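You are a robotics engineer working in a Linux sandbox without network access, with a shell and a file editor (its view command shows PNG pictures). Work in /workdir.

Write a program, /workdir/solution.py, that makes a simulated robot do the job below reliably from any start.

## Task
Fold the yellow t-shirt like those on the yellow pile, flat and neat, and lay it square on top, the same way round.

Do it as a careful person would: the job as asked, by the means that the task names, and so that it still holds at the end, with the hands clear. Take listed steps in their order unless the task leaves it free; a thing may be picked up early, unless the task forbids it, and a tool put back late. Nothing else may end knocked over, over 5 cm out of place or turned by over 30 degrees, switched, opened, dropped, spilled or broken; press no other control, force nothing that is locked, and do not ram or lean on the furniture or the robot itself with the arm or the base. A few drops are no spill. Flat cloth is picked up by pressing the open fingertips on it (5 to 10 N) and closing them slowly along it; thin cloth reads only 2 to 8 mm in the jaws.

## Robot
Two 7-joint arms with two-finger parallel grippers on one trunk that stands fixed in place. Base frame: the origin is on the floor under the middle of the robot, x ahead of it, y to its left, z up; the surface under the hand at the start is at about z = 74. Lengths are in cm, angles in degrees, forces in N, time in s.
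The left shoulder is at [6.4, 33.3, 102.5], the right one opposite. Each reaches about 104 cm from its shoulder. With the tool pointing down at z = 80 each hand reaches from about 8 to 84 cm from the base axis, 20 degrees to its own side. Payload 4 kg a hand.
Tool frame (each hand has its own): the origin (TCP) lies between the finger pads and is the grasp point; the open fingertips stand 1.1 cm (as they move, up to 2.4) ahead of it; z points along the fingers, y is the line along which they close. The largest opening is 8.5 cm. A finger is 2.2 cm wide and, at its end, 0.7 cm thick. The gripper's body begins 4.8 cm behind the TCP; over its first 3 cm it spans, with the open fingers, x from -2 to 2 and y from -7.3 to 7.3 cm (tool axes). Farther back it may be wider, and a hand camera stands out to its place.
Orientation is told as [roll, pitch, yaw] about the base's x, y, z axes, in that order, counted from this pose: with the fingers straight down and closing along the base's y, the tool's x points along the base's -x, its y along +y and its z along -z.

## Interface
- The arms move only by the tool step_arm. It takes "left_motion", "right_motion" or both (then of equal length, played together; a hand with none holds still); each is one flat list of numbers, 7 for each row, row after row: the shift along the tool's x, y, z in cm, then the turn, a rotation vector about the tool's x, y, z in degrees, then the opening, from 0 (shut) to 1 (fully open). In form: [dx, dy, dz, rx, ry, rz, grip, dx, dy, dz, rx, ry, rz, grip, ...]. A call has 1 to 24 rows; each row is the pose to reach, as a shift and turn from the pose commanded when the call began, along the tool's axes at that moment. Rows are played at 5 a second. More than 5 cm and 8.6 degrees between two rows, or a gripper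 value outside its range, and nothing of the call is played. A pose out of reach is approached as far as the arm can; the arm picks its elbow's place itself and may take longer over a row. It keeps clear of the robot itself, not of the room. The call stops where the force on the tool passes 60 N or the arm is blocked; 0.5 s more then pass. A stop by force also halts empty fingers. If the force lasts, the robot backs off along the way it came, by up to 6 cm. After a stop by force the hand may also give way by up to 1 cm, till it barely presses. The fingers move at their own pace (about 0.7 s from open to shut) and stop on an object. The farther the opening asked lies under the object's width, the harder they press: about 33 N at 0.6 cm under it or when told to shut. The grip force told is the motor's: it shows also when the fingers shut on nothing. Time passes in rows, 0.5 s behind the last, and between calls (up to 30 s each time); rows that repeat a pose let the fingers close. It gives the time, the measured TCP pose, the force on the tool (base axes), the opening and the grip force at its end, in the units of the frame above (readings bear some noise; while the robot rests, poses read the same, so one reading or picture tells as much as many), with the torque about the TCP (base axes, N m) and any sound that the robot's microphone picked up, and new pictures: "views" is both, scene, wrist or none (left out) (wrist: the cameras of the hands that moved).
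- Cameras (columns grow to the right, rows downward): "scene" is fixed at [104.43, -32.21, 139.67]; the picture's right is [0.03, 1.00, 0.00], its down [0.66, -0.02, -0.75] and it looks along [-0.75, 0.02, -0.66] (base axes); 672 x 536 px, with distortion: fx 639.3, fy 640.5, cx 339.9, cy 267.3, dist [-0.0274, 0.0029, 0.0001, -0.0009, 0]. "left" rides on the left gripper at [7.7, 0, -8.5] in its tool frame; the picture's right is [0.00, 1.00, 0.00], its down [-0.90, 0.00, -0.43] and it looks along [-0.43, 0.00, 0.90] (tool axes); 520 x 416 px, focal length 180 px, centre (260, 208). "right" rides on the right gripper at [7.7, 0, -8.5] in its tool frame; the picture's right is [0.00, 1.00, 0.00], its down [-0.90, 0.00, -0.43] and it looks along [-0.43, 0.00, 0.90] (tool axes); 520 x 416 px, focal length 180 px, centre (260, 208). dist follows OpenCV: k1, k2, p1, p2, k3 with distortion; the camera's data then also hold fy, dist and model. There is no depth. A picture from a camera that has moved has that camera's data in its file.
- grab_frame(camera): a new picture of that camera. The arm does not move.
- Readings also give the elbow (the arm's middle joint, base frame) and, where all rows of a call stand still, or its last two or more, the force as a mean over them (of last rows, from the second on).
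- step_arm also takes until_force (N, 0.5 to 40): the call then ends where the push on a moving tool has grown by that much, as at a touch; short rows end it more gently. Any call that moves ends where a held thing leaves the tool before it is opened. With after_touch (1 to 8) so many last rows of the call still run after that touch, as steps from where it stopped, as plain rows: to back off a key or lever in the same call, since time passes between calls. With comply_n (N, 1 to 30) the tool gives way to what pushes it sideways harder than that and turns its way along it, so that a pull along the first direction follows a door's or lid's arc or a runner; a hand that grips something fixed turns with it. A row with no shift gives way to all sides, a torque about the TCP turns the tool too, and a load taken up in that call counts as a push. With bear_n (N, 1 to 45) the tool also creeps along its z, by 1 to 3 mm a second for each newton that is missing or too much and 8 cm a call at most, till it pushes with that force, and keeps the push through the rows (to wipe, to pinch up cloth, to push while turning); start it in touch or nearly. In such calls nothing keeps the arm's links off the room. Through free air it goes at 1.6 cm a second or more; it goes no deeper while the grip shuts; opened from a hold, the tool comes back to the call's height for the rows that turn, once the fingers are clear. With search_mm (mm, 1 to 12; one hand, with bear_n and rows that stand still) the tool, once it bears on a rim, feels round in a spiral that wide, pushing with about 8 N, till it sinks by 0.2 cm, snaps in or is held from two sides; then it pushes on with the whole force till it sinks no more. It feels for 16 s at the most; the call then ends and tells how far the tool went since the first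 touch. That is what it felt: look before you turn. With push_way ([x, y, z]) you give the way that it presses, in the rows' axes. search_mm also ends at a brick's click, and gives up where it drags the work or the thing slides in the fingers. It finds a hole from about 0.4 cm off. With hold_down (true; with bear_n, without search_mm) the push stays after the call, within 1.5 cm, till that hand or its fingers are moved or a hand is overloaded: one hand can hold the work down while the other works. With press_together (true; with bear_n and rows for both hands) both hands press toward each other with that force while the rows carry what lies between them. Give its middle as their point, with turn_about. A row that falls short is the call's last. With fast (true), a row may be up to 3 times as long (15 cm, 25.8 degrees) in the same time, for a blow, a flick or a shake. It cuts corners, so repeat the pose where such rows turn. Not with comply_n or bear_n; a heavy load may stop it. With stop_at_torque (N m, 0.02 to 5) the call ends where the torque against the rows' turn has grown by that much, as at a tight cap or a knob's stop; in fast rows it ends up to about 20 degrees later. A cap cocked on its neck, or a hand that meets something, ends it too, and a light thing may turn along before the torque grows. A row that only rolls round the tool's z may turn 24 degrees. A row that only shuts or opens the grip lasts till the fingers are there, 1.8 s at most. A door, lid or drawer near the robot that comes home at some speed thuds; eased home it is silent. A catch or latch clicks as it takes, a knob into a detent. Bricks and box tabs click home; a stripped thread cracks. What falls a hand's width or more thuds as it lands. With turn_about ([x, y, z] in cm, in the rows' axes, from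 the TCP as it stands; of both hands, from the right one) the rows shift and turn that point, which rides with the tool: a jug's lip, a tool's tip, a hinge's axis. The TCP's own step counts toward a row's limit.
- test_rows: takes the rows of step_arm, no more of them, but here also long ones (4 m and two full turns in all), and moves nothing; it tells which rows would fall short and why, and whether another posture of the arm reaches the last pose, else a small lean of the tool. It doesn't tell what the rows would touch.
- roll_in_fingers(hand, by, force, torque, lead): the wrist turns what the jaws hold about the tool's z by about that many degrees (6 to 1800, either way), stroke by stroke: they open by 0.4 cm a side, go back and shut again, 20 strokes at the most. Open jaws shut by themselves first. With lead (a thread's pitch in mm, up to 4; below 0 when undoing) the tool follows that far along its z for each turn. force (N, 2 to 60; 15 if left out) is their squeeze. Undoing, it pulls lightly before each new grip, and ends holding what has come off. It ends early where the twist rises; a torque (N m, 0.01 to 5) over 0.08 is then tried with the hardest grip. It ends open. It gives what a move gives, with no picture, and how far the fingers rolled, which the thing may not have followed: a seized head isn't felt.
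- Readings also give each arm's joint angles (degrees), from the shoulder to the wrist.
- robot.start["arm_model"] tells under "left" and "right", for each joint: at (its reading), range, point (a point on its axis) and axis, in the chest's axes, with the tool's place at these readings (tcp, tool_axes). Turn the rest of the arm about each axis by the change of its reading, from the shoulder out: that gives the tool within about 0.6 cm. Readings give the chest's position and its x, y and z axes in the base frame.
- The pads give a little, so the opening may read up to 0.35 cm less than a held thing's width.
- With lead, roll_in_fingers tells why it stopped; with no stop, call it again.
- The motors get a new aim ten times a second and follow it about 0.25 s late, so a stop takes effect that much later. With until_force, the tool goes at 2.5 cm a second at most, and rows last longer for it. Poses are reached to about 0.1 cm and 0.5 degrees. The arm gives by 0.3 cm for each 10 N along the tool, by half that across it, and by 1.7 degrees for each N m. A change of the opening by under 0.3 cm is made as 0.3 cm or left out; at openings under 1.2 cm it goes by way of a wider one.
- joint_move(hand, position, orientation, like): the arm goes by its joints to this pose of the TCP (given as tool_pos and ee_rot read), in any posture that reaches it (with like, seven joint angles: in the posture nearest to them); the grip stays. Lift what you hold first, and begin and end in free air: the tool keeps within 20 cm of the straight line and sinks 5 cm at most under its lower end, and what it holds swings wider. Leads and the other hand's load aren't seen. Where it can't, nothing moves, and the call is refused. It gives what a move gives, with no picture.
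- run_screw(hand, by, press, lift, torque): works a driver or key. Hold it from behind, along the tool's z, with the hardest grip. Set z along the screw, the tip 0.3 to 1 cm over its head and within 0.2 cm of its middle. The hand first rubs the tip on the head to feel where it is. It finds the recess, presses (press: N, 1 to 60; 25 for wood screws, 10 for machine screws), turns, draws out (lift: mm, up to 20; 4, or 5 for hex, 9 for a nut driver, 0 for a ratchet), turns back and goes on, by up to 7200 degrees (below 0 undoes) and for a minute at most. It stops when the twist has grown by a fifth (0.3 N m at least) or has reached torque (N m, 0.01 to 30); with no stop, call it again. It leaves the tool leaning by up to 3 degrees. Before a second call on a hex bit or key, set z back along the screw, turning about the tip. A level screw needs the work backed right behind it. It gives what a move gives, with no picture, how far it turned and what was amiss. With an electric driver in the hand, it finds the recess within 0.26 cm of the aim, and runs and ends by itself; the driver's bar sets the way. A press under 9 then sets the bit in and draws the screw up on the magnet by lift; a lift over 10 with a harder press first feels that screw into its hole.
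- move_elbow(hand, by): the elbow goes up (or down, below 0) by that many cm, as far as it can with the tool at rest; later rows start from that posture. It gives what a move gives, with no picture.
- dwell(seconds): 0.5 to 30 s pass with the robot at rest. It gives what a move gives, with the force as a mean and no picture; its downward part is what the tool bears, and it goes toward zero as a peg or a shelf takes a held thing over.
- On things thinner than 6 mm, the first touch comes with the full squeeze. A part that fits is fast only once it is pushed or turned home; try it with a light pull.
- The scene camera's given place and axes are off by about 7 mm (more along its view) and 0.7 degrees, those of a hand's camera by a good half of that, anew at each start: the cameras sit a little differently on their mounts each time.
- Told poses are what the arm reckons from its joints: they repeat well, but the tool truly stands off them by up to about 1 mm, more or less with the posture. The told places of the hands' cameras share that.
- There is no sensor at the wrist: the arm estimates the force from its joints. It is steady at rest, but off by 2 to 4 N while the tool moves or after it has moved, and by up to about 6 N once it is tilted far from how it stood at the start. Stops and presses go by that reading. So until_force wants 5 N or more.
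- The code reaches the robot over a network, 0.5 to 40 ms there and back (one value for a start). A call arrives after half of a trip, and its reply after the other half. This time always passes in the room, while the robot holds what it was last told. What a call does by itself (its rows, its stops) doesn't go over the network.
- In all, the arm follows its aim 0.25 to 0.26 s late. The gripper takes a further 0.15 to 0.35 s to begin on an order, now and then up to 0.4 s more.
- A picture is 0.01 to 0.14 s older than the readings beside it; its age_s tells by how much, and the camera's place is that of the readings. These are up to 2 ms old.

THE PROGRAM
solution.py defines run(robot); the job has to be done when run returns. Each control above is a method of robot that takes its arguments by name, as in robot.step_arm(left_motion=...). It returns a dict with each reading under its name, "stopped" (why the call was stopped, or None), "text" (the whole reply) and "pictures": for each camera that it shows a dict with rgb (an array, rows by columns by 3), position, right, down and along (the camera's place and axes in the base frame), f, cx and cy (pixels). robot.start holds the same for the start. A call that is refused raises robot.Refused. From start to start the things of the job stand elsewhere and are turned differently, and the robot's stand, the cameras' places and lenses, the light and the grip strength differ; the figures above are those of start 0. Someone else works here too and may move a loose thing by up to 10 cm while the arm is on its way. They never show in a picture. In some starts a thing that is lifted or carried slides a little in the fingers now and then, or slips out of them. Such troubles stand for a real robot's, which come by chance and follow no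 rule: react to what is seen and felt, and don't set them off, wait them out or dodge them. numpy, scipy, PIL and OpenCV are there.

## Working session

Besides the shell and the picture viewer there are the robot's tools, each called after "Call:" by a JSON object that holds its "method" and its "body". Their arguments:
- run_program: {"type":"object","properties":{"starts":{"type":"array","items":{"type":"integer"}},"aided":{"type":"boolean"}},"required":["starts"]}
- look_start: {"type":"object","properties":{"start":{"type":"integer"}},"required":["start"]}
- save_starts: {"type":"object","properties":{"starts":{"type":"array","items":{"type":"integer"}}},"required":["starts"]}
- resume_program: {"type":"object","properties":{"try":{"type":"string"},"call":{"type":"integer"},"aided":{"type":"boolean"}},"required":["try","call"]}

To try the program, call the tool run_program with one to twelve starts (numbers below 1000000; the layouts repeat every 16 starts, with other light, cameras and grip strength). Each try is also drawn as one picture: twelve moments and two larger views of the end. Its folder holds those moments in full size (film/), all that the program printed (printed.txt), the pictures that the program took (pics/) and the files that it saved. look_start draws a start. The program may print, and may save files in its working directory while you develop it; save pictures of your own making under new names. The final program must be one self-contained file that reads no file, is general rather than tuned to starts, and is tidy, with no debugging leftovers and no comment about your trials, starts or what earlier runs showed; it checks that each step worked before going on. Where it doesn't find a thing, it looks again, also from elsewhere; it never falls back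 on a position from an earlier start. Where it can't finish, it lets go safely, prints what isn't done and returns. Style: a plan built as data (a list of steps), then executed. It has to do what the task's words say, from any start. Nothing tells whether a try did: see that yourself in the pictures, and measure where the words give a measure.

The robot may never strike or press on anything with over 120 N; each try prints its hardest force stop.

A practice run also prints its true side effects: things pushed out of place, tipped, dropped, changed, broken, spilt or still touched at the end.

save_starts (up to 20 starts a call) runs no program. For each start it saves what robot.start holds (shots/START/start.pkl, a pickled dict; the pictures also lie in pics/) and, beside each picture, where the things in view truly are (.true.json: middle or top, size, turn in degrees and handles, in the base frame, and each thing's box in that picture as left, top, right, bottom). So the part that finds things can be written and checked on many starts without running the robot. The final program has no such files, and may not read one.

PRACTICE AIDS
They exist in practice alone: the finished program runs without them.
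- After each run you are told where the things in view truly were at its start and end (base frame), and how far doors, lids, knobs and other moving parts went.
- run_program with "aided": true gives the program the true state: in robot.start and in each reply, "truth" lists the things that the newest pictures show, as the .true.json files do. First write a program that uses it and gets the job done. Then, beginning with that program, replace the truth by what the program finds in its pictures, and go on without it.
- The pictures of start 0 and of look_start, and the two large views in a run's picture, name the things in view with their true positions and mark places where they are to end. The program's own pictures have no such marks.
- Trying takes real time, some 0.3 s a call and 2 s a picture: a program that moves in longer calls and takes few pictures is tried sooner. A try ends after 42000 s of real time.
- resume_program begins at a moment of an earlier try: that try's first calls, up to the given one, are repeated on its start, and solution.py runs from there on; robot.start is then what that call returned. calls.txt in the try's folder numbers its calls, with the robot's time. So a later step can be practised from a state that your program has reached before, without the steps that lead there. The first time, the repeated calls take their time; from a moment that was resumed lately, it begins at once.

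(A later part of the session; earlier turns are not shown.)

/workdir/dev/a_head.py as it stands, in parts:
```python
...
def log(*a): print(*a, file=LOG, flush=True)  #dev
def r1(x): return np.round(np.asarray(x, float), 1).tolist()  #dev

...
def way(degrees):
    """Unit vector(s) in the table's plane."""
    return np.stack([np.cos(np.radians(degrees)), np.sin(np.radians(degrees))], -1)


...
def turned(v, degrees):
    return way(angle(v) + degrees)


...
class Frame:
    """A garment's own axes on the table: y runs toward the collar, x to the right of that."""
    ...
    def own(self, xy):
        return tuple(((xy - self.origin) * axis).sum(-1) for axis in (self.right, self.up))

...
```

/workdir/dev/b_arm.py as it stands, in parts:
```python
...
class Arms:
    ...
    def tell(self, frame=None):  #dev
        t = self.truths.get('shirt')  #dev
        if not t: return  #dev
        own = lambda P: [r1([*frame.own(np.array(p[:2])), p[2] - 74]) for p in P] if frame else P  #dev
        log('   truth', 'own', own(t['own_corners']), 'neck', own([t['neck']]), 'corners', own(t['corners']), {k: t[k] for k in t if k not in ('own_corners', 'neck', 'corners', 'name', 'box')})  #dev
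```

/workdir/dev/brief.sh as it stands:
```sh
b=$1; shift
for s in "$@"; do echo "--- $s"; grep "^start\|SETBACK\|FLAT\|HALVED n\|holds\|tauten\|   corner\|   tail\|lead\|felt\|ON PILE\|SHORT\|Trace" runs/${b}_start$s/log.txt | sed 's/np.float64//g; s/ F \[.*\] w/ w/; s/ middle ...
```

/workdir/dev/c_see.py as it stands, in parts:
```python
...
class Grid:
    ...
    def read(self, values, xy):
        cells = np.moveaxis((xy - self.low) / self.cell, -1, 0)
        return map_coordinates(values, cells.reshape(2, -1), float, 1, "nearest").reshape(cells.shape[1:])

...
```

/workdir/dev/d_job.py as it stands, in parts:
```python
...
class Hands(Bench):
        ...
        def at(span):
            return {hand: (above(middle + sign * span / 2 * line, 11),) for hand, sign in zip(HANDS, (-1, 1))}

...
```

```bash
cd /workdir && for s in 104 126 113 105; do echo "--- $s"; awk '/== bring the pile/{p=1} p' runs/021_start$s/log.txt | sed 's/np.float64//g' | grep -v "swing\|done\|^    [lr]:" | cut -c1-330; done | head -150
```

```text
--- 104
== bring the pile in reach of both hands t=196.8 call 95
[97] t=199.2 pile [70.4, -33.7] -0.7 expected [70.4, -33.7] size [17.9, 22.1] misfit 0.12 top 6.13 truth [([69.8, -33.7, 79.2], -2.0), ([70.8, -33.9, 77.1], 0.0), ([70.1, -33.1, 75.0], -2.0)]
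   push [-11.7, -2.4] turn 0 from [72.2, -46.4, 75.2] roll 0 lean 10
[103] pushed, blocked False t=218.7 
[108] t=225.2 pile [68.1, -21.9] 1.5 expected [68.2, -22.0] size [17.9, 22.1] misfit 0.12 top 6.13 truth [([67.5, -22.0, 79.2], 0.0), ([68.7, -21.9, 77.1], 2.0), ([68.3, -21.9, 75.0], 1.0)]
== take the halved shirt t=225.2 call 109
[111] t=226.7 HALVED near 22.4 far [44.8, 44.5, 44.3, 43.9] sides [15.8, 18.2] crooked 0.07 wrinkles 0.03 print 82 collar 0.5
   truth own [[-15.4, 44.2, 1.1], [14.5, 42.7, 0.7], [20.2, 29.9, 0.1], [-15.6, 33.9, 0.1]] neck [[1.5, 42.2, 0.6]] corners [[15.5, 43.3, 0.7], [-15.4, 44.2, 1.1], [-15.2, 23.1, 0.3], [19.6, 25.2, 0.4]] {'centre': [69.2, 11.3, 74.7], 'top_z': 76.8, 'lies_open': 0.52}
   pinch left at [59.1, 8.4, 75.3] head -51 lean 40 shift 0.7 touch (-0.23, 1.9) F 0.0 7.8 width 0.32 t=241.9
   pinch right at [74.4, 0.3, 74.8] head -14 lean 12 shift 0.5 touch (-0.24, 2.5) F 1.3 6.1 width 0.41 t=241.9
   TWIST halved [-23, 14] lean [40, 12]
== lay the shirt on the pile with its right side under t=241.9 call 117
   held at [[7.6, 24.8], [7.8, 41.6]] middle 33.5
[118] hung, turn 30 t=245.4 
[120] laid t=249.5 
== check the first side fold t=253.1 call 123
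[126] t=258.9 ON PILE x [-15.0, 12.3] y [-10.7, 11.5] half [9.4, 11.7] print off 2.7 1.6 collar 3.4 area 86 wrinkles 0.03 overlap [0.0, 0.0]
   truth own [[-10.4, 10.1, 0.9], [5.1, 7.2, 6.4], [-0.6, -1.4, 6.3], [-17.3, 1.7, 0.7]] neck [[3.3, 9.7, 6.9]] corners [[11.2, -8.9, 6.9], [10.6, 9.4, 8.2], [-10.5, 10.5, 3.1], [-12.9, -9.6, 4.8]] {'centre': [67.4, -22.2, 80.3], 'top_z': 83.5, 'lies_open': 0.37}
== fold the left side under t=258.9 call 129
   TIGHT 130 1.9
   TIGHT 131 3.2
   pinch left at [60.6, -15.6, 81.4] head -2 lean 40 shift 0.0 touch (-0.25, 3.0) F 1.4 7.0 width 0.41 t=272.8
   pinch right at [76.4, -15.1, 80.8] head 1 lean 10 shift 0.0 touch (-0.2, 1.7) F 1.7 5.4 width 0.52 t=272.8
   truth own [[-10.7, 9.8, 3.4], [4.8, 7.2, 6.4], [-0.9, -1.2, 6.3], [-15.1, 1.6, 0.1]] neck [[1.1, 9.8, 6.9]] corners [[9.6, -9.6, 8.7], [10.7, 8.3, 6.7], [-10.7, 9.8, 3.4], [-12.6, -7.5, 2.5]] {'centre': [67.5, -21.6, 81.0], 'top_z': 84.7, 'lies_open': 0.34}
   held at [[-6.5, -7.4], [-6.6, 8.4]]
   TWIST left [-4, 0] lean [40, 10]
[137] hung, turn -0 t=276.0 
   edge [9.5, 8.5, 7.0, 5.8, 4.6, 4.1, 3.8, 3.4, 2.9, 2.7] swivel 12.0 slid [2.5, 1.3] truth [([67.5, -22.1, 79.2], 1.0), ([68.7, -21.9, 77.1], 2.0), ([68.3, -21.9, 75.0], 1.0)]
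   truth own [[7.1, 9.8, 14.5], [3.7, 5.1, 6.9], [-3.8, -1.7, 6.5], [3.5, 2.6, 8.4]] neck [[9.8, 8.2, 12.4]] corners [[9.4, -11.5, 8.5], [11.4, 8.7, 7.4], [7.3, 10.1, 16.6], [-0.8, -8.5, 6.7]] {'centre': [69.2, -30.9, 86.4], 'top_z': 96.5, 'lies_open': 0.15}
[140] laid t=278.7 
== tuck in what sticks out t=285.6 call 143
[145] t=288.9 ON PILE x [-12.0, 9.6] y [-11.6, 11.2] half [9.4, 11.7] print off 0.4 1.5 collar 2.1 area 97 wrinkles 0.07 overlap [0.0, 0.0]
   truth own [[-1.6, 9.4, 6.4], [2.8, 5.1, 6.4], [-3.9, -1.7, 6.3], [1.1, 3.1, 7.3]] neck [[1.9, 9.2, 7.2]] corners [[8.1, -11.3, 5.9], [9.5, 8.0, 6.1], [-8.2, 10.6, 6.6], [-9.0, -9.5, 9.3]] {'centre': [68.2, -24.7, 81.4], 'top_z': 84.4, 'lies_open': 0.28}
   sticks out 2.6 0
   tucked [-11.9, -6.9] [-9.7, -6.8] False lean 0 [0.0, 2.0, 2.0]
[157] t=306.4 ON PILE x [-11.2, 10.1] y [-11.2, 11.1] half [9.4, 11.7] print off 1.2 1.8 collar 1.9 area 98 wrinkles 0.07 overlap [0.0, 0.0]
   truth own [[-1.8, 9.6, 6.4], [2.8, 5.7, 6.4], [-3.4, -1.6, 6.3], [1.3, 3.5, 7.3]] neck [[1.7, 9.6, 7.2]] corners [[9.3, -10.5, 6.1], [9.4, 8.9, 6.2], [-8.5, 10.3, 6.6], [-8.0, -9.6, 9.3]] {'centre': [68.6, -25.1, 81.4], 'top_z': 84.4, 'lies_open': 0.28}
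   sticks out 1.7 0
   tucked [-11.1, -6.6] [-9.7, -6.6] False lean 0 [-0.9, 1.4, 0.6]
[169] t=323.2 ON PILE x [-11.1, 10.4] y [-11.1, 11.1] half [9.4, 11.7] print off 1.4 1.6 collar 1.9 area 92 wrinkles 0.10 overlap [0.0, 0.0]
   truth own [[-1.9, 9.7, 6.4], [2.9, 5.8, 6.4], [-3.3, -1.6, 6.3], [1.3, 3.6, 7.3]] neck [[1.7, 9.7, 7.2]] corners [[9.6, -10.5, 6.2], [9.4, 9.1, 6.2], [-8.5, 10.2, 6.6], [-7.9, -9.8, 9.3]] {'centre': [68.7, -25.2, 81.4], 'top_z': 84.4, 'lies_open': 0.28}
   sticks out 1.7 0
   tucked [-11.1, -6.6] [-9.7, -6.6] False lean 0 [-1.5, 0.5, 2.3]
== pat the shirt flat t=335.2 call 179
   felt [0.9, 0.9, 1.0, 1.1]
== check the shirt on the pile t=364.3 call 195
[198] t=369.7 pile [70.4, -24.7] 14.8 expected [69.5, -24.4] size [17.9, 22.1] misfit 1.04 top 6.13 truth [([67.9, -22.7, 79.2], 6.0), ([68.8, -21.9, 77.1], 2.0), ([68.4, -21.9, 75.0], 1.0)]
   overhang 1.7
[198] t=369.7 ON PILE x [-11.1, 10.1] y [-11.2, 11.1] half [9.4, 11.7] print off 1.5 1.8 collar 2.2 area 95 wrinkles 0.06 overlap [0.5, 0.8]
   truth own [[-1.9, 9.6, 6.4], [2.9, 5.8, 6.4], [-3.3, -1.6, 6.3], [1.4, 3.5, 7.2]] neck [[2.0, 9.7, 7.3]] corners [[10.0, -10.0, 5.9], [9.5, 9.1, 6.0], [-8.6, 10.2, 6.8], [-8.1, -9.7, 8.1]] {'centre': [68.7, -25.3, 81.1], 'top_z': 83.3, 'lies_open': 0.28}
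== put the pile back t=369.7 call 201
END (cut)
--- 126
== bring the pile in reach of both hands t=223.8 call 107
[109] t=225.7 pile [33.1, -78.7] -16.4 expected [33.0, -78.8] size [17.6, 21.8] misfit 0.13 top 6.01 truth [([33.3, -78.8, 79.2], -17.0), ([33.7, -79.5, 77.1], -16.0), ([33.2, -78.8, 75.0], -18.0)]
   push [-27.4, 5.4] turn -24 from [28.6, -90.5, 75.2] roll 0 lean 0
[115] pushed, blocked False t=246.9 
[119] t=250.8 pile [46.2, -53.8] -40.1 expected [46.1, -54.0] size [17.6, 21.8] misfit 0.11 top 6.01 truth [([46.5, -53.7, 79.2], -40.0), ([47.3, -54.3, 77.1], -39.0), ([46.7, -53.9, 75.0], -39.0)]
== take the halved shirt t=250.8 call 120
[122] t=252.9 HALVED near 21.1 far [40.5, 43.1, 42.2, 40.6] sides [15.7, 16.4] crooked 0.04 wrinkles 0.04 print 90 collar 0.0
   truth own [[-12.1, 37.7, 0.1], [15.5, 39.9, 1.3], [17.9, 31.8, 0.1], [-21.1, 31.6, 0.9]] neck [[-0.6, 43.0, 0.3]] corners [[15.9, 22.3, 1.3], [17.7, 38.2, 1.6], [-18.9, 36.6, 0.8], [-16.2, 21.6, 1.3]] {'centre': [73.3, -32.9, 74.7], 'top_z': 76.7, 'lies_open': 0.53}
   pinch left at [63.1, -39.3, 75.3] head -55 lean 40 shift 1.2 touch (-0.19, -0.8) F -0.2 4.3 width 0.32 t=267.8
   pinch right at [80.4, -42.9, 74.7] head -13 lean 8 shift 0.0 touch (-0.13, 2.9) F 1.2 6.6 width 0.67 t=267.8
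   TWIST halved [-42, 0] lean [40, 8]
== lay the shirt on the pile with its right side under t=267.8 call 128
   held at [[7.4, 23.9], [8.0, 40.6]] middle 32.5
[129] hung, turn -25 t=271.9 
[131] laid t=275.6 
== check the first side fold t=278.8 call 134
[136] t=281.6 ON PILE x [-16.3, 11.3] y [-11.0, 11.7] half [9.3, 11.5] print off 1.6 0.7 collar 1.6 area 95 wrinkles 0.03 overlap [0.0, 0.0]
   truth own [[-10.1, 9.2, 0.7], [3.6, 8.5, 6.4], [-3.5, 1.8, 6.3], [-18.3, 0.3, 1.0]] neck [[1.1, 11.0, 6.4]] corners [[11.0, -7.8, 7.4], [10.3, 10.2, 7.3], [-19.6, 1.2, 0.9], [-13.6, -10.0, 2.8]] {'centre': [46.7, -52.6, 80.2], 'top_z': 83.8, 'lies_open': 0.38}
== fold the left side under t=281.6 call 139
   pinch left at [43.7, -43.4, 81.2] head -64 lean 30 shift 1.8 touch (-0.16, -0.7) F -1.0 3.6 width 0.44 t=295.3
   pinch right at [55.5, -53.0, 80.8] head -40 lean -12 shift 2.0 touch (0.02, 2.9) F 0.0 9.1 width 0.61 t=295.3
   truth own [[-10.6, 7.8, 3.4], [3.8, 9.1, 6.4], [-2.1, 1.6, 6.3], [-14.4, -0.6, 0.6]] neck [[0.5, 11.3, 6.4]] corners [[11.7, -7.2, 8.4], [9.3, 11.3, 8.3], [-10.6, 7.8, 3.4], [-9.5, -10.9, 3.1]] {'centre': [45.9, -53.7, 80.9], 'top_z': 84.3, 'lies_open': 0.34}
   held at [[-4.7, -9.3], [-4.6, 6.5]]
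   TWIST left [-24, 0] lean [30, -12]
[147] hung, turn 0 t=298.0 
   edge [14.3, 12.2, 2.5, 2.3, 1.9, 1.6, 1.3, 1.2, 0.9, 0.7] swivel 11.1 slid [0.1, 1.2] truth [([45.7, -55.4, 79.2], -29.0), ([46.5, -55.9, 77.1], -28.0), ([45.8, -55.5, 75.0], -29.0)]
   truth own [[8.1, 7.1, 12.7], [5.0, 6.9, 6.4], [-2.1, 0.8, 6.8], [3.2, 0.9, 7.4]] neck [[10.7, 9.4, 15.1]] corners [[11.0, -11.9, 11.4], [12.1, 10.4, 10.2], [4.1, 6.8, 7.0], [3.2, -10.6, 13.8]] {'centre': [41.6, -60.7, 86.7], 'top_z': 96.3, 'lies_open': 0.16}
[150] laid t=301.1 
== tuck in what sticks out t=304.3 call 153
[155] t=307.0 ON PILE x [-8.5, 10.8] y [-12.9, 10.9] half [9.3, 11.5] print off -0.6 0.0 collar 0.4 area 98 wrinkles 0.08 overlap [0.0, 0.0]
   truth own [[1.4, 6.7, 6.4], [4.8, 6.9, 6.4], [-2.2, 0.8, 6.3], [3.2, 0.3, 7.0]] neck [[0.1, 9.8, 6.4]] corners [[10.3, -10.1, 9.0], [10.8, 7.9, 7.1], [-7.7, 10.1, 7.6], [-7.9, -11.7, 7.7]] {'centre': [45.2, -54.8, 81.6], 'top_z': 84.5, 'lies_open': 0.28}
   sticks out 1.6 0
   tucked [10.5, -6.8] [9.1, -6.8] False lean 0 [-1.1, -0.1, 0.3]
[165] t=318.1 ON PILE x [-8.6, 10.8] y [-12.8, 10.9] half [9.3, 11.5] print off -0.6 0.2 collar 0.6 area 93 wrinkles 0.09 overlap [0.0, 0.0]
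   truth own [[1.4, 6.7, 6.4], [4.8, 6.9, 6.4], [-2.2, 0.8, 6.3], [3.2, 0.3, 7.0]] neck [[0.1, 9.8, 6.4]] corners [[9.0, -10.2, 8.9], [10.8, 7.9, 7.1], [-7.7, 10.1, 7.6], [-8.6, -10.8, 7.3]] {'centre': [45.2, -54.7, 81.6], 'top_z': 84.7, 'lies_open': 0.27}
   sticks out 1.6 0
   tucked [10.7, 5.4] [9.5, 5.4] False lean 0 [-0.6, -0.5, 0.5]
[175] t=330.0 ON PILE x [-8.7, 9.9] y [-12.7, 10.9] half [9.3, 11.5] print off -0.7 0.1 collar 0.3 area 94 wrinkles 0.10 overlap [0.0, 0.0]
   truth own [[1.4, 6.7, 6.4], [4.4, 6.9, 6.4], [-2.2, 0.8, 6.3], [3.1, 0.2, 7.1]] neck [[-0.1, 9.9, 6.4]] corners [[9.1, -10.2, 8.9], [9.6, 8.6, 7.6], [-7.9, 10.1, 7.6], [-7.9, -11.7, 7.6]] {'centre': [45.3, -54.7, 81.6], 'top_z': 84.6, 'lies_open': 0.27}
   sticks out 1.1 1
   tucked [3.7, -12.5] [3.7, -11.7] False lean -2 [0.0, 1.1, 1.1]
== pat the shirt flat t=337.8 call 184
   felt [1.3, 1.1, 0.9, 1.0]
== check the shirt on the pile t=365.9 call 200
[203] t=371.9 pile [46.0, -55.4] -31.7 expected [47.0, -54.7] size [17.6, 21.8] misfit 1.02 top 6.01 truth [([45.7, -55.4, 79.2], -29.0), ([46.5, -55.9, 77.1], -28.0), ([45.8, -55.5, 75.0], -29.0)]
   overhang 1.3
[203] t=371.9 ON PILE x [-8.5, 10.6] y [-12.3, 10.9] half [9.3, 11.5] print off -0.6 0.2 collar 0.4 area 92 wrinkles 0.16 overlap [1.1, -0.5]
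   truth own [[1.4, 6.7, 6.4], [4.4, 6.9, 6.4], [-2.2, 0.8, 6.3], [3.1, 0.1, 7.0]] neck [[0.0, 9.9, 6.4]] corners [[9.7, -10.4, 7.8], [9.8, 8.5, 7.2], [-7.8, 10.2, 7.0], [-8.0, -11.4, 7.2]] {'centre': [45.3, -54.8, 81.4], 'top_z': 83.8, 'lies_open': 0.28}
== put the pile back t=371.9 call 206
END (cut)
--- 113
== bring the pile in reach of both hands t=175.1 call 85
[87] t=177.4 pile [42.9, -72.4] -53.9 expected [43.0, -72.4] size [18.5, 22.8] misfit 0.13 top 6.22 truth [([42.7, -72.1, 79.2], -55.0), ([42.6, -73.4, 77.1], -54.0), ([42.7, -72.6, 75.0], -56.0)]
   push [-6.9, -17.8] turn -24 from [49.0, -86.9, 75.2] roll 0 lean 0
[93] pushed, blocked False t=197.9 
[97] t=200.2 pile [36.0, -54.3] -68.9 expected [38.0, -54.1] size [18.5, 22.8] misfit 0.17 top 6.22 truth [([35.8, -54.0, 79.2], -70.0), ([36.2, -54.7, 77.1], -69.0), ([36.7, -54.9, 75.0], -71.0)]
== take the halved shirt t=200.2 call 98
[100] t=201.5 HALVED near 21.9 far [44.2, 43.9, 43.8, 43.6] sides [16.9, 17.2] crooked 0.05 wrinkles 0.05 print 89 collar -0.5
   truth own [[-14.8, 42.9, 0.2], [15.4, 42.5, 0.7], [20.5, 31.7, 0.1], [-15.3, 35.2, 2.2]] neck [[-0.2, 42.0, 0.7]] corners [[16.2, 22.0, 0.5], [15.4, 42.5, 0.7], [-15.1, 43.1, 1.2], [-16.1, 22.3, 1.2]] {'centre': [67.4, -30.4, 74.7], 'top_z': 77.2, 'lies_open': 0.51}
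   pinch left at [57.5, -35.5, 75.1] head -46 lean 30 shift 0.8 touch (-0.19, 2.0) F 0.3 4.4 width 0.41 t=215.2
   pinch right at [73.9, -40.4, 74.6] head -18 lean -2 shift 0.1 touch (-0.2, 0.4) F -0.8 4.7 width 0.52 t=215.2
   TWIST halved [-26, 2] lean [30, -2]
== lay the shirt on the pile with its right side under t=215.2 call 106
   held at [[7.5, 24.4], [7.3, 41.1]] middle 32.9
[107] hung, turn -50 t=219.6 
[109] laid t=223.4 
== check the first side fold t=226.5 call 112
[116] t=233.3 ON PILE x [-17.0, 11.6] y [-10.7, 12.0] half [9.7, 12.0] print off 2.0 0.8 collar 2.3 area 92 wrinkles 0.05 overlap [0.0, 0.0]
   truth own [[-9.7, 10.9, 0.2], [2.3, 9.6, 7.0], [-1.7, 1.0, 6.3], [-18.7, 2.0, 1.0]] neck [[2.2, 10.3, 7.6]] corners [[8.8, 10.9, 7.8], [-10.6, 11.2, 2.1], [-15.8, -6.9, 1.5], [9.4, -9.3, 8.6]] {'centre': [36.8, -53.8, 80.3], 'top_z': 83.9, 'lies_open': 0.37}
== fold the left side under t=233.3 call 119
   pinch left at [39.3, -44.5, 81.4] head -69 lean 30 shift 2.0 touch (-0.22, 0.4) F -0.7 4.0 width 0.36 t=249.6
   pinch right at [44.8, -58.7, 81.0] head -69 lean -12 shift 2.0 touch (-0.24, 1.8) F -0.5 10.0 width 0.56 t=249.6
   truth own [[-10.2, 10.9, 3.1], [2.2, 9.6, 7.0], [-1.7, 1.1, 6.3], [-15.0, 1.4, 0.3]] neck [[2.0, 10.3, 7.5]] corners [[8.7, 11.1, 7.7], [-10.2, 10.9, 3.1], [-10.5, -9.7, 6.9], [9.4, -9.1, 8.9]] {'centre': [36.1, -54.1, 81.1], 'top_z': 84.2, 'lies_open': 0.33}
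   held at [[-4.6, -8.0], [-4.6, 7.2]]
   TWIST left [0, 0] lean [30, -12]
[128] hung, turn -0 t=253.0 
   edge [1.6, 1.5, 1.5, 1.5, 1.4, 1.3, 1.2, 1.1, 1.0, 1.0] swivel 0.0 slid [0.7, -0.0] truth [([35.8, -54.0, 79.2], -69.0), ([36.1, -54.7, 77.1], -69.0), ([36.7, -54.9, 75.0], -71.0)]
   truth own [[5.8, 12.2, 12.8], [1.7, 9.7, 7.4], [-2.3, 1.1, 6.3], [1.4, 3.6, 8.2]] neck [[9.1, 12.0, 13.9]] corners [[10.2, 13.0, 8.6], [1.7, 9.7, 7.4], [2.0, -6.6, 7.1], [12.2, -8.5, 8.7]] {'centre': [29.2, -58.1, 86.1], 'top_z': 96.6, 'lies_open': 0.16}
[131] laid t=256.4 
== tuck in what sticks out t=259.3 call 134
[138] t=265.4 ON PILE x [-9.6, 10.9] y [-11.0, 12.3] half [9.7, 12.0] print off 0.9 1.1 collar 0.4 area 98 wrinkles 0.07 overlap [0.0, 0.0]
   truth own [[0.3, 10.6, 6.4], [1.3, 9.4, 7.0], [-2.4, 1.0, 6.3], [0.6, 3.1, 7.3]] neck [[0.5, 10.7, 8.7]] corners [[8.9, 10.3, 7.8], [-7.4, 11.0, 7.0], [-7.2, -9.6, 7.0], [8.8, -9.5, 9.1]] {'centre': [34.4, -54.9, 81.7], 'top_z': 84.4, 'lies_open': 0.27}
   sticks out 1.2 0
   tucked [10.9, -3.1] [10.0, -3.1] False lean -8 [-1.0, 1.6, -0.4]
[150] t=283.2 ON PILE x [-9.6, 10.6] y [-11.2, 12.0] half [9.7, 12.0] print off 0.8 1.0 collar 0.3 area 96 wrinkles 0.08 overlap [0.0, 0.0]
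   truth own [[0.3, 10.6, 6.4], [1.3, 9.4, 7.0], [-2.4, 1.0, 6.3], [0.6, 3.1, 7.3]] neck [[0.5, 10.7, 8.7]] corners [[8.9, 10.3, 7.7], [-7.4, 11.0, 7.0], [-7.2, -9.6, 7.0], [8.7, -9.5, 9.1]] {'centre': [34.4, -54.8, 81.7], 'top_z': 84.4, 'lies_open': 0.27}
   sticks out 0.9 0
== pat the shirt flat t=283.2 call 153
   felt [0.9, 0.9, 0.7, 0.7]
== check the shirt on the pile t=311.7 call 170
[173] t=315.9 pile [35.5, -55.6] -67.3 expected [35.4, -54.6] size [18.5, 22.8] misfit 0.96 top 6.22 truth [([35.8, -54.0, 79.2], -70.0), ([36.1, -54.7, 77.1], -69.0), ([36.7, -54.9, 75.0], -71.0)]
   overhang 1.1
[173] t=315.9 ON PILE x [-9.7, 10.8] y [-10.9, 12.3] half [9.7, 12.0] print off 0.8 1.1 collar 0.8 area 92 wrinkles 0.14 overlap [0.3, 0.9]
   truth own [[0.3, 10.6, 6.4], [1.3, 9.4, 7.1], [-2.4, 1.2, 6.3], [0.6, 3.1, 7.3]] neck [[0.7, 10.8, 8.8]] corners [[9.0, 10.4, 7.8], [-7.6, 11.0, 6.0], [-7.3, -9.3, 6.7], [8.8, -9.6, 8.3]] {'centre': [34.3, -54.9, 81.5], 'top_z': 84.2, 'lies_open': 0.27}
== put the pile back t=315.9 call 176
END (cut)
```

```bash
cd /workdir && cat dev/during.py | head -40; cat dev/load.py; sed -n 1,274p dev/c_see.py
```

```text
exec(open('/workdir/dev/load.py').read())
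import re
ims=[]; B=sys.argv[1]; step=sys.argv[2]; cam=sys.argv[3]
for k in sys.argv[4:]:
    d=f'/workdir/runs/{B}_start{k}'; L=open(d+'/log.txt').read().replace('np.float64','').split('\n')
    A=[int(l.split()[0]) for l in open(d+'/calls.txt') if 'grab_frame' in l]; G=[g for g in A if cam in picture_of(d,g)[-12:]]
    steps=[(re.match(r'== (.*) t=',l).group(1),int(l.split()[-1])) for l in L if l.startswith('== ')]
    piles=[(int(re.match(r'\[(\d+)',l).group(1)),l) for l in L if re.match(r'\[\d+\] t=\S+ pile',l)]
    i=[i for i,(s,c) in enumerate(steps) if s.startswith(step)][-1]; c0,c1=steps[i][1],steps[i+1][1]
    pl=[l for c,l in piles if c<c0][-1]; o=np.array(eval(re.search(r'pile (\[.*?\])',pl)[1]))
    for g in ([x for x in G if c0-1<=x<=c1+1]+[None]*5)[:5]:
        if g is None: ims.append(np.zeros((300,380,3),np.uint8)); continue
        shot=loadcam(picture_of(d,g))
        if cam=='scene':
            p=project(shot,above(o,10)); dist=apart(above(o,5),shot['position']); r=22/dist*shot['f']; s=190/r
            im=cv2.warpAffine(shot['rgb'][...,::-1],np.array([[s,0,190-s*p[0]],[0,s,150-s*p[1]]]),(380,300),flags=cv2.INTER_CUBIC)
        else: im=cv2.resize(shot['rgb'][...,::-1],(380,300))
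        cv2.putText(im,f'{k} {g}',(3,14),0,.5,(255,255,255),1); ims.append(im)
tile(ims,5)
import json,glob,os,sys,pickle
os.makedirs('/tmp/mr',exist_ok=True); _c=os.getcwd(); os.chdir('/tmp/mr')
for _f in ('a_head','b_arm','c_see'): exec(open(f'/workdir/dev/{_f}.py').read())
os.chdir(_c)
def loadcam(f):
    c=json.load(open(f[:-4]+'.json')); c={k:(np.array(v) if isinstance(v,list) else v) for k,v in c.items()}
    c['rgb']=cv2.imread(f)[...,::-1].copy(); return Balance()(c)
def pics(run): return sorted(glob.glob(f'/workdir/runs/{run}/pics/*.png'))
def starts(k): return [loadcam(f'/workdir/shots/{k}/pics/000_{c}.png') for c in ('scene','left','right')]
def tile(ims,cols,out='/workdir/pics/v.png'):
    h=max(i.shape[0] for i in ims); w=max(i.shape[1] for i in ims)
    ims=[np.pad(i,((0,h-i.shape[0]),(0,w-i.shape[1]),(0,0))) for i in ims]
    while len(ims)%cols: ims.append(ims[0]*0)
    cv2.imwrite(out,np.vstack([np.hstack(ims[i:i+cols]) for i in range(0,len(ims),cols)]))
def picture_of(d,call):
    G=[int(l.split()[0]) for l in open(d+'/calls.txt') if 'grab_frame' in l]
    return sorted(glob.glob(d+'/pics/*.png'))[3+G.index(call)]

# ---------------------------------------------------------------- pictures

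def project(shot, points):
    """Pixels of points in a picture; far outside it for those that cannot be in it."""
    d = np.asarray(points, float) - np.array(shot["position"])
    depth = d @ shot["along"]
    depth = np.where(depth > 1, depth, np.nan)
    x, y = d @ shot["right"] / depth, d @ shot["down"] / depth
    if "dist" in shot:
        k1, k2, p1, p2, k3 = shot["dist"]
        r = x * x + y * y
        k = np.where(r < 1, 1 + k1 * r + k2 * r ** 2 + k3 * r ** 3, np.nan)
        x, y = x * k + 2 * p1 * x * y + p2 * (r + 2 * x * x), y * k + p1 * (r + 2 * y * y) + 2 * p2 * x * y
    pixels = np.stack([shot["f"] * x + shot["cx"], shot.get("fy", shot["f"]) * y + shot["cy"]], -1)
    return np.nan_to_num(pixels, nan=-99.0).clip(-9999, 9999).astype(np.float32)


def sample(shot, points, image):
    pixels = project(shot, points)
    return cv2.remap(image, pixels[..., 0], pixels[..., 1], cv2.INTER_LINEAR)


def sample_mask(shot, points, mask):
    return sample(shot, points, mask.astype(np.uint8) * 255) > 127


TINTS = np.array([(-0.19, -0.16), (0.2, -0.84)])    # logarithms of red and blue over green: the table, the shirts
CASTS = np.linspace(-0.35, 0.35, 71)


class Balance:
    """Learns a camera's colour cast from the table and the shirts in its pictures, and takes it out."""

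    def __init__(self):
        self.votes = np.zeros((len(TINTS), len(CASTS), len(CASTS)))

    def __call__(self, shot):
        rgb = cv2.GaussianBlur(shot["rgb"].astype(np.float32), (0, 0), 0.7) + 0.01
        tints = np.log(rgb[..., ::2] / rgb[..., 1:2])[(rgb[..., 1] > 50) & (rgb.max(-1) < 250)]
        for votes, tint in zip(self.votes, TINTS):
            votes += cv2.GaussianBlur(np.histogram2d(*(tints - tint).T, len(CASTS), [(-0.355, 0.355)] * 2)[0], (0, 0), 3)
        score = np.log(self.votes + 1).sum(0) - (CASTS ** 2 + CASTS[:, None] ** 2) / 0.05
        red, blue = CASTS[list(np.unravel_index(score.argmax(), score.shape))]
        self.cast = red, blue  #dev
        r, g, b = (rgb / np.exp([red, 0, blue]).astype(np.float32)).transpose(2, 0, 1)
        return {**shot, "planes": (np.where(rgb[..., 0] > 250, np.maximum(r, 1.2 * g), r), g, b)}   # bright yellow clips its red


def is_table(shot):
    r, g, b = shot["planes"]
    tint = (g - r) / (g + 1)
    green = (g > 1.01 * b) & (b > 0.88 * r)
    sure = green & (tint > 0.08) & (g > 60)
    if not sure.any():
        return sure
    return green & (tint > 0.45 * np.median(tint[sure])) & (g > 0.55 * np.median(g[sure]))


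def is_dyed(shot):
    """Pixels of the shirts' strong yellow; in dim light the print's brown passes too."""
    r, g, b = shot["planes"]
    return opened((r > 0.97 * g) & (r - b > 0.45 * r) & (r > 30), 1)


def is_print(shot):
    r, g, b = shot["planes"]
    dyed, redness, depth = is_dyed(shot), (r - g) / (np.abs(r - b) + 1), (r - b) / (r + 1)
    if not dyed.any():
        return dyed
    return opened(grown(dyed, 20) & (depth > 0.64 * np.median(depth[dyed])) & (redness > np.percentile(redness[dyed], 30) + 0.13), 1)


def is_cloth(shot):
    """Dyed pixels with their blurred rim and the pale spot inside the print."""
    r, g, b = shot["planes"]
    brown = is_print(shot)
    dyed = is_dyed(shot) | brown
    return dyed | grown(dyed, 1) & (r - b > 0.3 * r) | grown(brown, 12) & (r > g) & (r - b > 0.1 * r) & (r > 110)


def disc(radius):
    return cv2.getStructuringElement(cv2.MORPH_ELLIPSE, (2 * radius + 1, 2 * radius + 1))


def opened(mask, radius):
    return cv2.morphologyEx(mask.astype(np.uint8), cv2.MORPH_OPEN, disc(radius)) > 0


def grown(mask, radius):
    return cv2.dilate(mask.astype(np.uint8), disc(radius)) > 0


def outline(mask):
    """Cells (row, column) round the largest patch of a mask."""
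    return max(cv2.findContours(mask.astype(np.uint8), cv2.RETR_EXTERNAL, cv2.CHAIN_APPROX_NONE)[0],
               key=cv2.contourArea)[:, 0, ::-1]


def filled(cells, shape):
    return cv2.fillPoly(np.zeros(shape, np.uint8), [np.ascontiguousarray(cells[:, ::-1], np.int32)], 1) > 0


def largest(mask):
    """The largest patch, with its holes filled."""
    return filled(outline(mask), mask.shape) if mask.any() else mask


def hull(mask):
    return filled(cv2.convexHull(np.argwhere(mask).astype(np.int32))[:, 0], mask.shape)


class Grid:
    """Square cells on the table's plane, from the corner `low` to the corner `high`."""

    def __init__(self, low, high, cell):
        self.low, self.cell = np.array(low, float), cell
        self.xy = np.stack(np.meshgrid(*(np.arange(a, b, cell) for a, b in zip(low, high)), indexing="ij"), -1)

    def read(self, values, xy):
        cells = np.moveaxis((xy - self.low) / self.cell, -1, 0)
        return map_coordinates(values, cells.reshape(2, -1), float, 1, "nearest").reshape(cells.shape[1:])

    def depth(self, mask):
        """Distance to the mask's edge: positive inside it, negative outside."""
        inside, outside = (cv2.distanceTransform(m.astype(np.uint8), cv2.DIST_L2, 5) for m in (mask, ~mask))
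        return (inside - outside + 0.5 - mask) * self.cell


ROOM = Grid((0, -150), (160, 110), 0.5)


def table_seen(shots):
    return opened(np.any([sample_mask(s, above(ROOM.xy, 0), is_table(s)) for s in shots], 0), 2)


def front_edge(top):
    """The table's near edge: the direction into the table, and its distance from the base."""
    rim = ROOM.xy[tuple(outline(top).T)]
    best = (0,)
    for into in way(np.arange(-80, 80, 0.5)):
        far = rim @ into
        near = np.percentile(far, 3) + 0.5
        best = max(best, ((np.abs(far - near) < 0.8).sum(), into, near), key=lambda b: b[0])
    return best[1:]


# ---------------------------------------------------------------- garments seen from above

BODY, LENGTH, NECK = 16.0, 44.2, 5.3            # the shirt: half its width, its length, half its collar
PRINT, EARS = 26.3, 31.1                        # from the hem to the print's middle and to its top
SEAM = way(np.arange(-170, -9, 4)) * (5.9, 6.6) + (0, 43)   # round the collar's front
PATTERN = Grid((-40, -18), (40, 62), 0.5)
HALF_SHIRT = np.array([(BODY, 0), (BODY, 27), (20.5, 26), (24.5, 33.5), (13, 40), (NECK, LENGTH), (2.5, LENGTH - 1.2)])
SILHOUETTE = PATTERN.depth(filled((np.r_[HALF_SHIRT, HALF_SHIRT[::-1] * (-1, 1)] - PATTERN.low) / PATTERN.cell, PATTERN.xy.shape[:2]))


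def both_sides(*strokes):
    """Points along strokes (start, end, count) and along their mirror images, as x and y."""
    half = np.concatenate([np.linspace(*stroke) for stroke in strokes])
    return np.concatenate([half, half * (-1, 1)]).T


def flat_shape():
    """The outline of the spread shirt, without its sleeves."""
    return both_sides(((1, 0), (13, 0), 3), ((BODY, 3), (BODY, 13), 3), ((BODY, 17), (BODY, 23), 4),
                      ((13, 40), (NECK, LENGTH - 0.4), 4), ((3, LENGTH - 1.2), (1, LENGTH - 1.4), 2))


def folded_shape(width, length):
    """The outline of the shirt with its sides folded in, from the collar down to this length."""
    return both_sides(((1, 0), (width / 2 - 2, 0), 4), ((width / 2, 2), (width / 2, length - 4), 8),
                      ((7.5, length - 1.7), (NECK - 0.5, length - 0.2), 3), ((3, length - 0.9), (1, length - 1.1), 2))


class View:
    """The cloth round a place as a picture shows it, mapped onto the level at which it lies.
    What has less than the share `dimmest` of its usual brightness is not taken for it."""

    def __init__(self, shot, centre, height, radius, allowed, dimmest=0.0):
        self.grid = Grid(centre - radius, centre + radius, 0.25)
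        level = above(self.grid.xy, height)
        allowed, self.brown = allowed(level), sample_mask(shot, level, is_print(shot))
        dyed, green = sample_mask(shot, level, is_dyed(shot)) & ~self.brown & allowed, sample(shot, level, shot["planes"][1])
        yellow = largest(opened(dyed & (green > dimmest * np.median(green[dyed])), 1)) if dyed.any() else dyed
        if self.area(yellow) < 15:
            raise Setback("no cloth is in view")
        self.mask = largest(opened(sample_mask(shot, level, is_cloth(shot)) & allowed & grown(hull(yellow), 3), 1))
        self.print = largest(opened(self.brown & self.mask, 2))
        self.print = hull(self.print) if self.print.any() else self.print
        self.light = np.log(green + 5)
        self.depth = cv2.GaussianBlur(self.grid.depth(self.mask), (0, 0), 1.2)
        self.points, self.rim = self.grid.xy[self.mask], self.grid.xy[tuple(outline(self.mask).T)]
        self.centre = self.points.mean(0)
        self.face_up = self.area(self.print) > 15
        self.emblem = self.grid.xy[self.print].mean(0) if self.face_up else self.centre
        self.image = sample(shot, level, shot['rgb'])  #dev

    def area(self, mask):
        return mask.sum() * self.grid.cell ** 2

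    def fit(self, shape, frame, size=(), most=np.inf):
        """The frame and size with which a shape lies on the cloth's edge, and how far the cloth passes its points."""
        def misfit(values):
            return np.minimum(self.grid.read(self.depth, Frame(values[:2], way(values[2])).at(*shape(*values[3:]))), most)

        found = least_squares(misfit, [*frame.origin, angle(frame.up), *size], loss="soft_l1", f_scale=0.5, max_nfev=40)
        return Frame(found.x[:2], way(found.x[2])), found.x[3:], found.fun

    def fit_spread(self, expected):
        """Frame and misfits of a shirt that lies more or less open, turned any way; its collar is expected that way."""
        window, best = Grid((-34, -34), (35, 35), 1).xy, (-np.inf,)
        for up in way(np.arange(0, 360, 7.5)):
            x, y = Frame(-up * LENGTH / 2, up).own(window)
            weights = (np.clip(PATTERN.read(SILHOUETTE, np.stack([x, y], -1)), -4, 2) / 2,
                       3 * np.clip(7 - np.hypot(x, y - PRINT), 0, 4) / 4, 12 * np.clip(4 - np.hypot(x, y - PRINT + 3), 0, 3) / 3)
            score = sum(cv2.filter2D(mask[::4, ::4].astype(np.float32), -1, weight, borderType=cv2.BORDER_CONSTANT)
                        for mask, weight in zip((self.mask, self.print, self.print & ~self.brown), weights)) + 15 * up @ expected
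            middle = self.grid.xy[::4, ::4].reshape(-1, 2)[score.argmax()]
            best = max(best, (score.max(), Frame(middle - up * LENGTH / 2, up)), key=lambda b: b[0])
        frame, _, misfit = self.fit(flat_shape, best[1], most=3)
        return frame, misfit

    def fit_folded(self):
        """Frame, size and a measure of misfit of a folded shirt that shows its print."""
        if not self.face_up:
            raise Setback("no folded shirt shows its print")
        fits = []
        for up in way(np.arange(0, 360, 45)):
            frame, size, misfit = self.fit(folded_shape, Frame(self.emblem - 5 * up, up), (0.6 * 2 * BODY, LENGTH / 2))
            fits.append((frame, size, np.abs(misfit).mean() + apart(frame.at(0, 5), self.emblem) / 5))
        return min(fits, key=lambda fit: fit[2])

    def shading(self, frame, width, low, high):
        """How much lighter or darker than their surroundings the points in a patch of plain cloth are."""
        x, y = frame.own(self.grid.xy)
        plain = ((self.depth > 1.2) & ~grown(self.print, 5)).astype(np.float32)
        fine, broad = (cv2.GaussianBlur(self.light * plain, (0, 0), s) / (cv2.GaussianBlur(plain, (0, 0), s) + 1e-6)
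                       for s in (2, 8))
        patch = (plain > 0) & (np.abs(x) < width / 2) & (y > low) & (y < high)
        return np.abs(fine - broad)[patch] if patch.any() else np.ones(1)

    def collar(self, frame):
        """How far to the right of the frame's axis the collar's dark seam has its middle."""
        dark = cv2.GaussianBlur(self.light, (0, 0), 2.4) - self.light
        shifts = Grid((-4, -2.5), (4.1, 2.1), 0.25).xy.reshape(-1, 2)
        seams = frame.at(*np.moveaxis(shifts[:, None] + SEAM, -1, 0))
        return shifts[np.argmax(self.grid.read(dark, seams).clip(-0.05, 0.08).mean(1) - np.abs(shifts[:, 0]) / 1000), 0]

    def grip(self, scores):
        """The point of the rim that scores best, and the direction from there into the cloth."""
        point = self.rim[np.argmax(scores)]
        return point, unit(self.points[apart(self.points, point) < 4].mean(0) - point)

    def sharpness(self):
        """For each point of the rim, how little cloth lies round it."""
        share = cv2.filter2D(self.mask.astype(np.float32), -1, disc(12) / disc(12).sum())
        return 1 - self.grid.read(share, self.rim)

    def extent(self, xy, direction):
        """How far the cloth reaches from a point along a direction."""
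        across, along = Frame(xy, direction).own(self.rim)
        near = np.abs(across) < max(0.5, np.abs(across).min() + 0.2)
        return along[near].max()

    def draw(self, name, frame, shape=None, marks=()):  #dev
        im = self.image[..., ::-1].copy(); px = lambda p: tuple(int(v) for v in ((p - self.grid.low) * 4)[::-1])  #dev
        for p in self.rim[::3]: im[px(p)[::-1]] = (255, 0, 0)  #dev
        if shape is not None:  #dev
            for p in frame.at(*shape): cv2.circle(im, px(p), 1, (0, 0, 255), -1)  #dev
        for p in marks: cv2.circle(im, px(p), 3, (255, 0, 255), 1)  #dev
        X, Y = np.meshgrid(np.arange(-32, 32, 0.2), np.arange(54, -10, -0.2))  #dev
        c = ((frame.at(X, Y) - self.grid.low) * 4).astype(np.float32)  #dev
        cv2.imwrite(name + '.png', cv2.remap(im, c[..., 1], c[..., 0], cv2.INTER_LINEAR))  #dev
```

```bash
cd /workdir && cat > dev/truefinal.py <<'E'
exec(open('/workdir/dev/load.py').read())
import re
B=sys.argv[1]
for k in sys.argv[2:]:
    d=f'/workdir/runs/{B}_start{k}'; L=open(d+'/log.txt').read().replace('np.float64','').split('\n')
    # last estimate frame used by tell(): reconstruct from centre + neck is not possible, so use the pile lines
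    est=None; tr=None; last=None
    for i,l in enumerate(L):
        if l.startswith('== check the shirt on'): fin=True
        m=re.match(r'\[\d+\] t=\S+ pile (\[.*?\]) (\S+) expected (\[.*?\]) .* truth (.*)',l)
        if m:
            tr=eval(m[4]); cur=Frame(np.array(eval(m[1])),way(float(m[2])))
            if not L[i-1].startswith('== check the shirt on') and not any(x.startswith('== check the shirt on') for x in L[max(0,i-4):i]): est=cur
            else: est=Frame(np.array(eval(m[3])),est.up)
        m=re.match(r'   edge .* swivel (\S+) slid (\[.*?\]) truth (.*)',l)
        if m: est=Frame(est.at(*eval(m[2])),turned(est.up,float(m[1]))); tr=eval(m[3])
        m=re.match(r'   truth own (\[.*?\]\]) neck (\[.*?\]\]) corners (\[.*?\]\]) (\{.*)',l)
        if m: last=[eval(x) for x in m.groups()],est,tr
    (own,neck,cor,rest),est,tr=last
    t=max(tr,key=lambda q:q[0][2]); T=Frame(np.array(t[0][:2]),way(t[1]))
    f=lambda P:[r1([*T.own(est.at(p[0],p[1])),p[2]]) for p in P]
    c=sorted(f(cor),key=lambda p:(p[1]>0,p[0]))
    print(k,'centre',r1(T.own(np.array(rest['centre'][:2]))),'neck',f(neck)[0],'corners',c,'top',round(rest['top_z']-80.2,1),rest['lies_open'])
E
python3 dev/truefinal.py 021 100 107 111 109 128 105 103 104 113 102 126 133; echo; python3 dev/truefinal.py 018 $(ls runs | grep ^018 | sed 's/.*start//') 2>&1 | tail -14
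```

```text
100 centre [0.5, -0.3] neck [0.6, 9.7, 8.5] corners [[-7.2, -9.7, 7.4], [7.2, -10.2, 8.6], [-7.4, 11.3, 5.8], [8.2, 10.8, 6.5]] top 4.0 0.27
107 centre [0.3, 0.2] neck [0.2, 11.2, 6.8] corners [[-7.7, -9.8, 7.5], [8.8, -9.8, 6.9], [-8.5, 11.1, 6.7], [8.9, 10.8, 7.8]] top 3.2 0.28
111 centre [0.7, 0.7] neck [0.0, 10.5, 7.8] corners [[-7.4, -8.8, 7.8], [9.7, -9.0, 7.0], [-8.0, 12.3, 6.5], [8.0, 12.0, 6.4]] top 3.5 0.28
109 centre [0.3, -0.7] neck [0.2, 10.5, 6.4] corners [[-7.1, -10.6, 7.9], [8.5, -10.8, 7.1], [-8.3, 9.4, 6.9], [9.0, 10.1, 6.9]] top 4.6 0.27
128 centre [0.6, -0.6] neck [0.4, 10.4, 7.4] corners [[-7.5, -10.3, 7.9], [9.1, -10.1, 6.7], [-8.1, 9.3, 6.5], [9.0, 10.3, 7.1]] top 3.5 0.26
105 centre [0.6, -0.8] neck [0.5, 8.9, 7.9] corners [[-6.3, -9.9, 8.8], [7.5, -10.8, 8.5], [-6.7, 11.8, 6.4], [7.9, 11.1, 6.7]] top 4.5 0.26
103 centre [0.7, 0.2] neck [0.5, 11.2, 8.0] corners [[-7.3, -9.5, 7.2], [8.6, -10.2, 8.9], [-7.8, 10.4, 8.0], [9.9, 9.9, 6.9]] top 3.6 0.27
104 centre [2.7, 0.5] neck [2.6, 11.3, 7.3] corners [[-4.9, -9.3, 8.1], [13.1, -7.2, 5.9], [-8.0, 10.4, 6.8], [10.1, 11.7, 6.0]] top 3.1 0.28
113 centre [1.7, 0.3] neck [1.1, 11.2, 8.8] corners [[-6.5, -9.0, 6.7], [9.6, -9.0, 8.3], [-7.2, 11.3, 6.0], [9.4, 11.0, 7.8]] top 4.0 0.27
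102 centre [0.1, 0.1] neck [0.5, 11.5, 7.3] corners [[-7.9, -8.7, 7.8], [7.9, -10.3, 7.7], [-9.7, 10.3, 7.0], [8.3, 10.3, 7.2]] top 4.3 0.26
126 centre [-0.3, -0.6] neck [-1.2, 10.7, 6.4] corners [[-9.2, -10.6, 7.2], [8.5, -9.6, 7.8], [-9.0, 11.0, 7.0], [8.6, 9.3, 7.2]] top 3.6 0.28
133 centre [1.1, -0.2] neck [-0.5, 11.0, 7.0] corners [[-7.1, -10.0, 8.1], [10.3, -8.9, 6.1], [-8.9, 9.9, 7.8], [9.2, 10.5, 7.3]] top 4.0 0.28

108 centre [1.1, -0.2] neck [0.5, 10.4, 8.8] corners [[-6.8, -9.8, 7.4], [8.2, -9.7, 8.1], [-7.0, 10.9, 6.4], [7.0, 11.2, 7.3]] top 4.2 0.25
110 centre [0.7, -0.9] neck [-0.6, 10.2, 6.4] corners [[-7.2, -10.0, 7.9], [7.1, -9.9, 7.4], [-8.1, 9.8, 6.6], [8.4, 9.2, 7.7]] top 4.4 0.24
112 centre [-0.5, -1.4] neck [-0.5, 8.9, 8.5] corners [[-6.4, -11.1, 8.0], [6.1, -10.4, 7.6], [-7.6, 10.1, 6.4], [5.4, 10.9, 7.4]] top 5.4 0.23
114 centre [0.6, -0.1] neck [1.7, 10.5, 8.5] corners [[-5.7, -10.0, 7.7], [7.8, -10.2, 6.8], [-6.9, 10.9, 7.5], [8.3, 10.4, 7.7]] top 4.4 0.24
116 centre [-0.4, -0.5] neck [-0.7, 10.0, 9.0] corners [[-9.3, -9.0, 7.8], [7.2, -7.5, 6.8], [-8.1, 9.9, 6.8], [6.0, 10.9, 7.3]] top 4.8 0.24
117 centre [-30.1, 4.0] neck [-2.7, -5.0, 7.8] corners [[-8.4, -6.3, 9.3], [-1.4, -2.7, 10.7], [-21.5, 23.2, 1.0], [-13.3, 28.3, 1.0]] top 6.3 0.32
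118 centre [-28.3, -6.3] neck [1.2, -1.3, 7.8] corners [[-5.7, -5.6, 8.5], [2.1, -1.3, 3.9], [-19.6, 27.9, 1.4], [-8.9, 25.4, 0.2]] top 6.5 0.29
122 centre [-0.6, -0.5] neck [-1.0, 11.5, 7.1] corners [[-8.6, -9.2, 7.6], [5.8, -10.8, 7.5], [-9.2, 10.9, 6.9], [6.7, 10.7, 7.9]] top 5.1 0.25
123 centre [-0.1, -2.3] neck [-0.9, 9.6, 7.7] corners [[-6.5, -11.1, 8.4], [8.0, -9.7, 7.6], [-7.9, 7.6, 6.4], [6.9, 9.9, 7.4]] top 5.4 0.25
127 centre [-33.4, -18.2] neck [-0.7, 42.3, 0.2] corners [[-15.3, -0.5, 0.2], [-18.2, 36.6, 1.4], [16.1, 0.6, 0.5], [18.4, 36.8, 0.5]] top -2.7 0.91
131 centre [-0.9, -1.7] neck [-0.9, 10.9, 6.4] corners [[-6.9, -10.9, 7.9], [6.7, -10.8, 7.0], [-8.5, 9.7, 6.9], [6.7, 10.8, 7.2]] top 4.8 0.25
137 centre [0.2, -1.3] neck [-0.4, 10.3, 7.5] corners [[-4.4, -11.1, 8.5], [7.2, -9.9, 8.1], [-6.8, 10.0, 7.0], [7.9, 9.9, 7.8]] top 5.4 0.23
```

```bash
cd /workdir && python3 dev/during.py 021 "fold the left" left 104 126 133 113 && cp pics/v.png pics/w.png && python3 dev/during.py 021 "fold the left" scene 104 126 133 113
```

```text
(no output)
```

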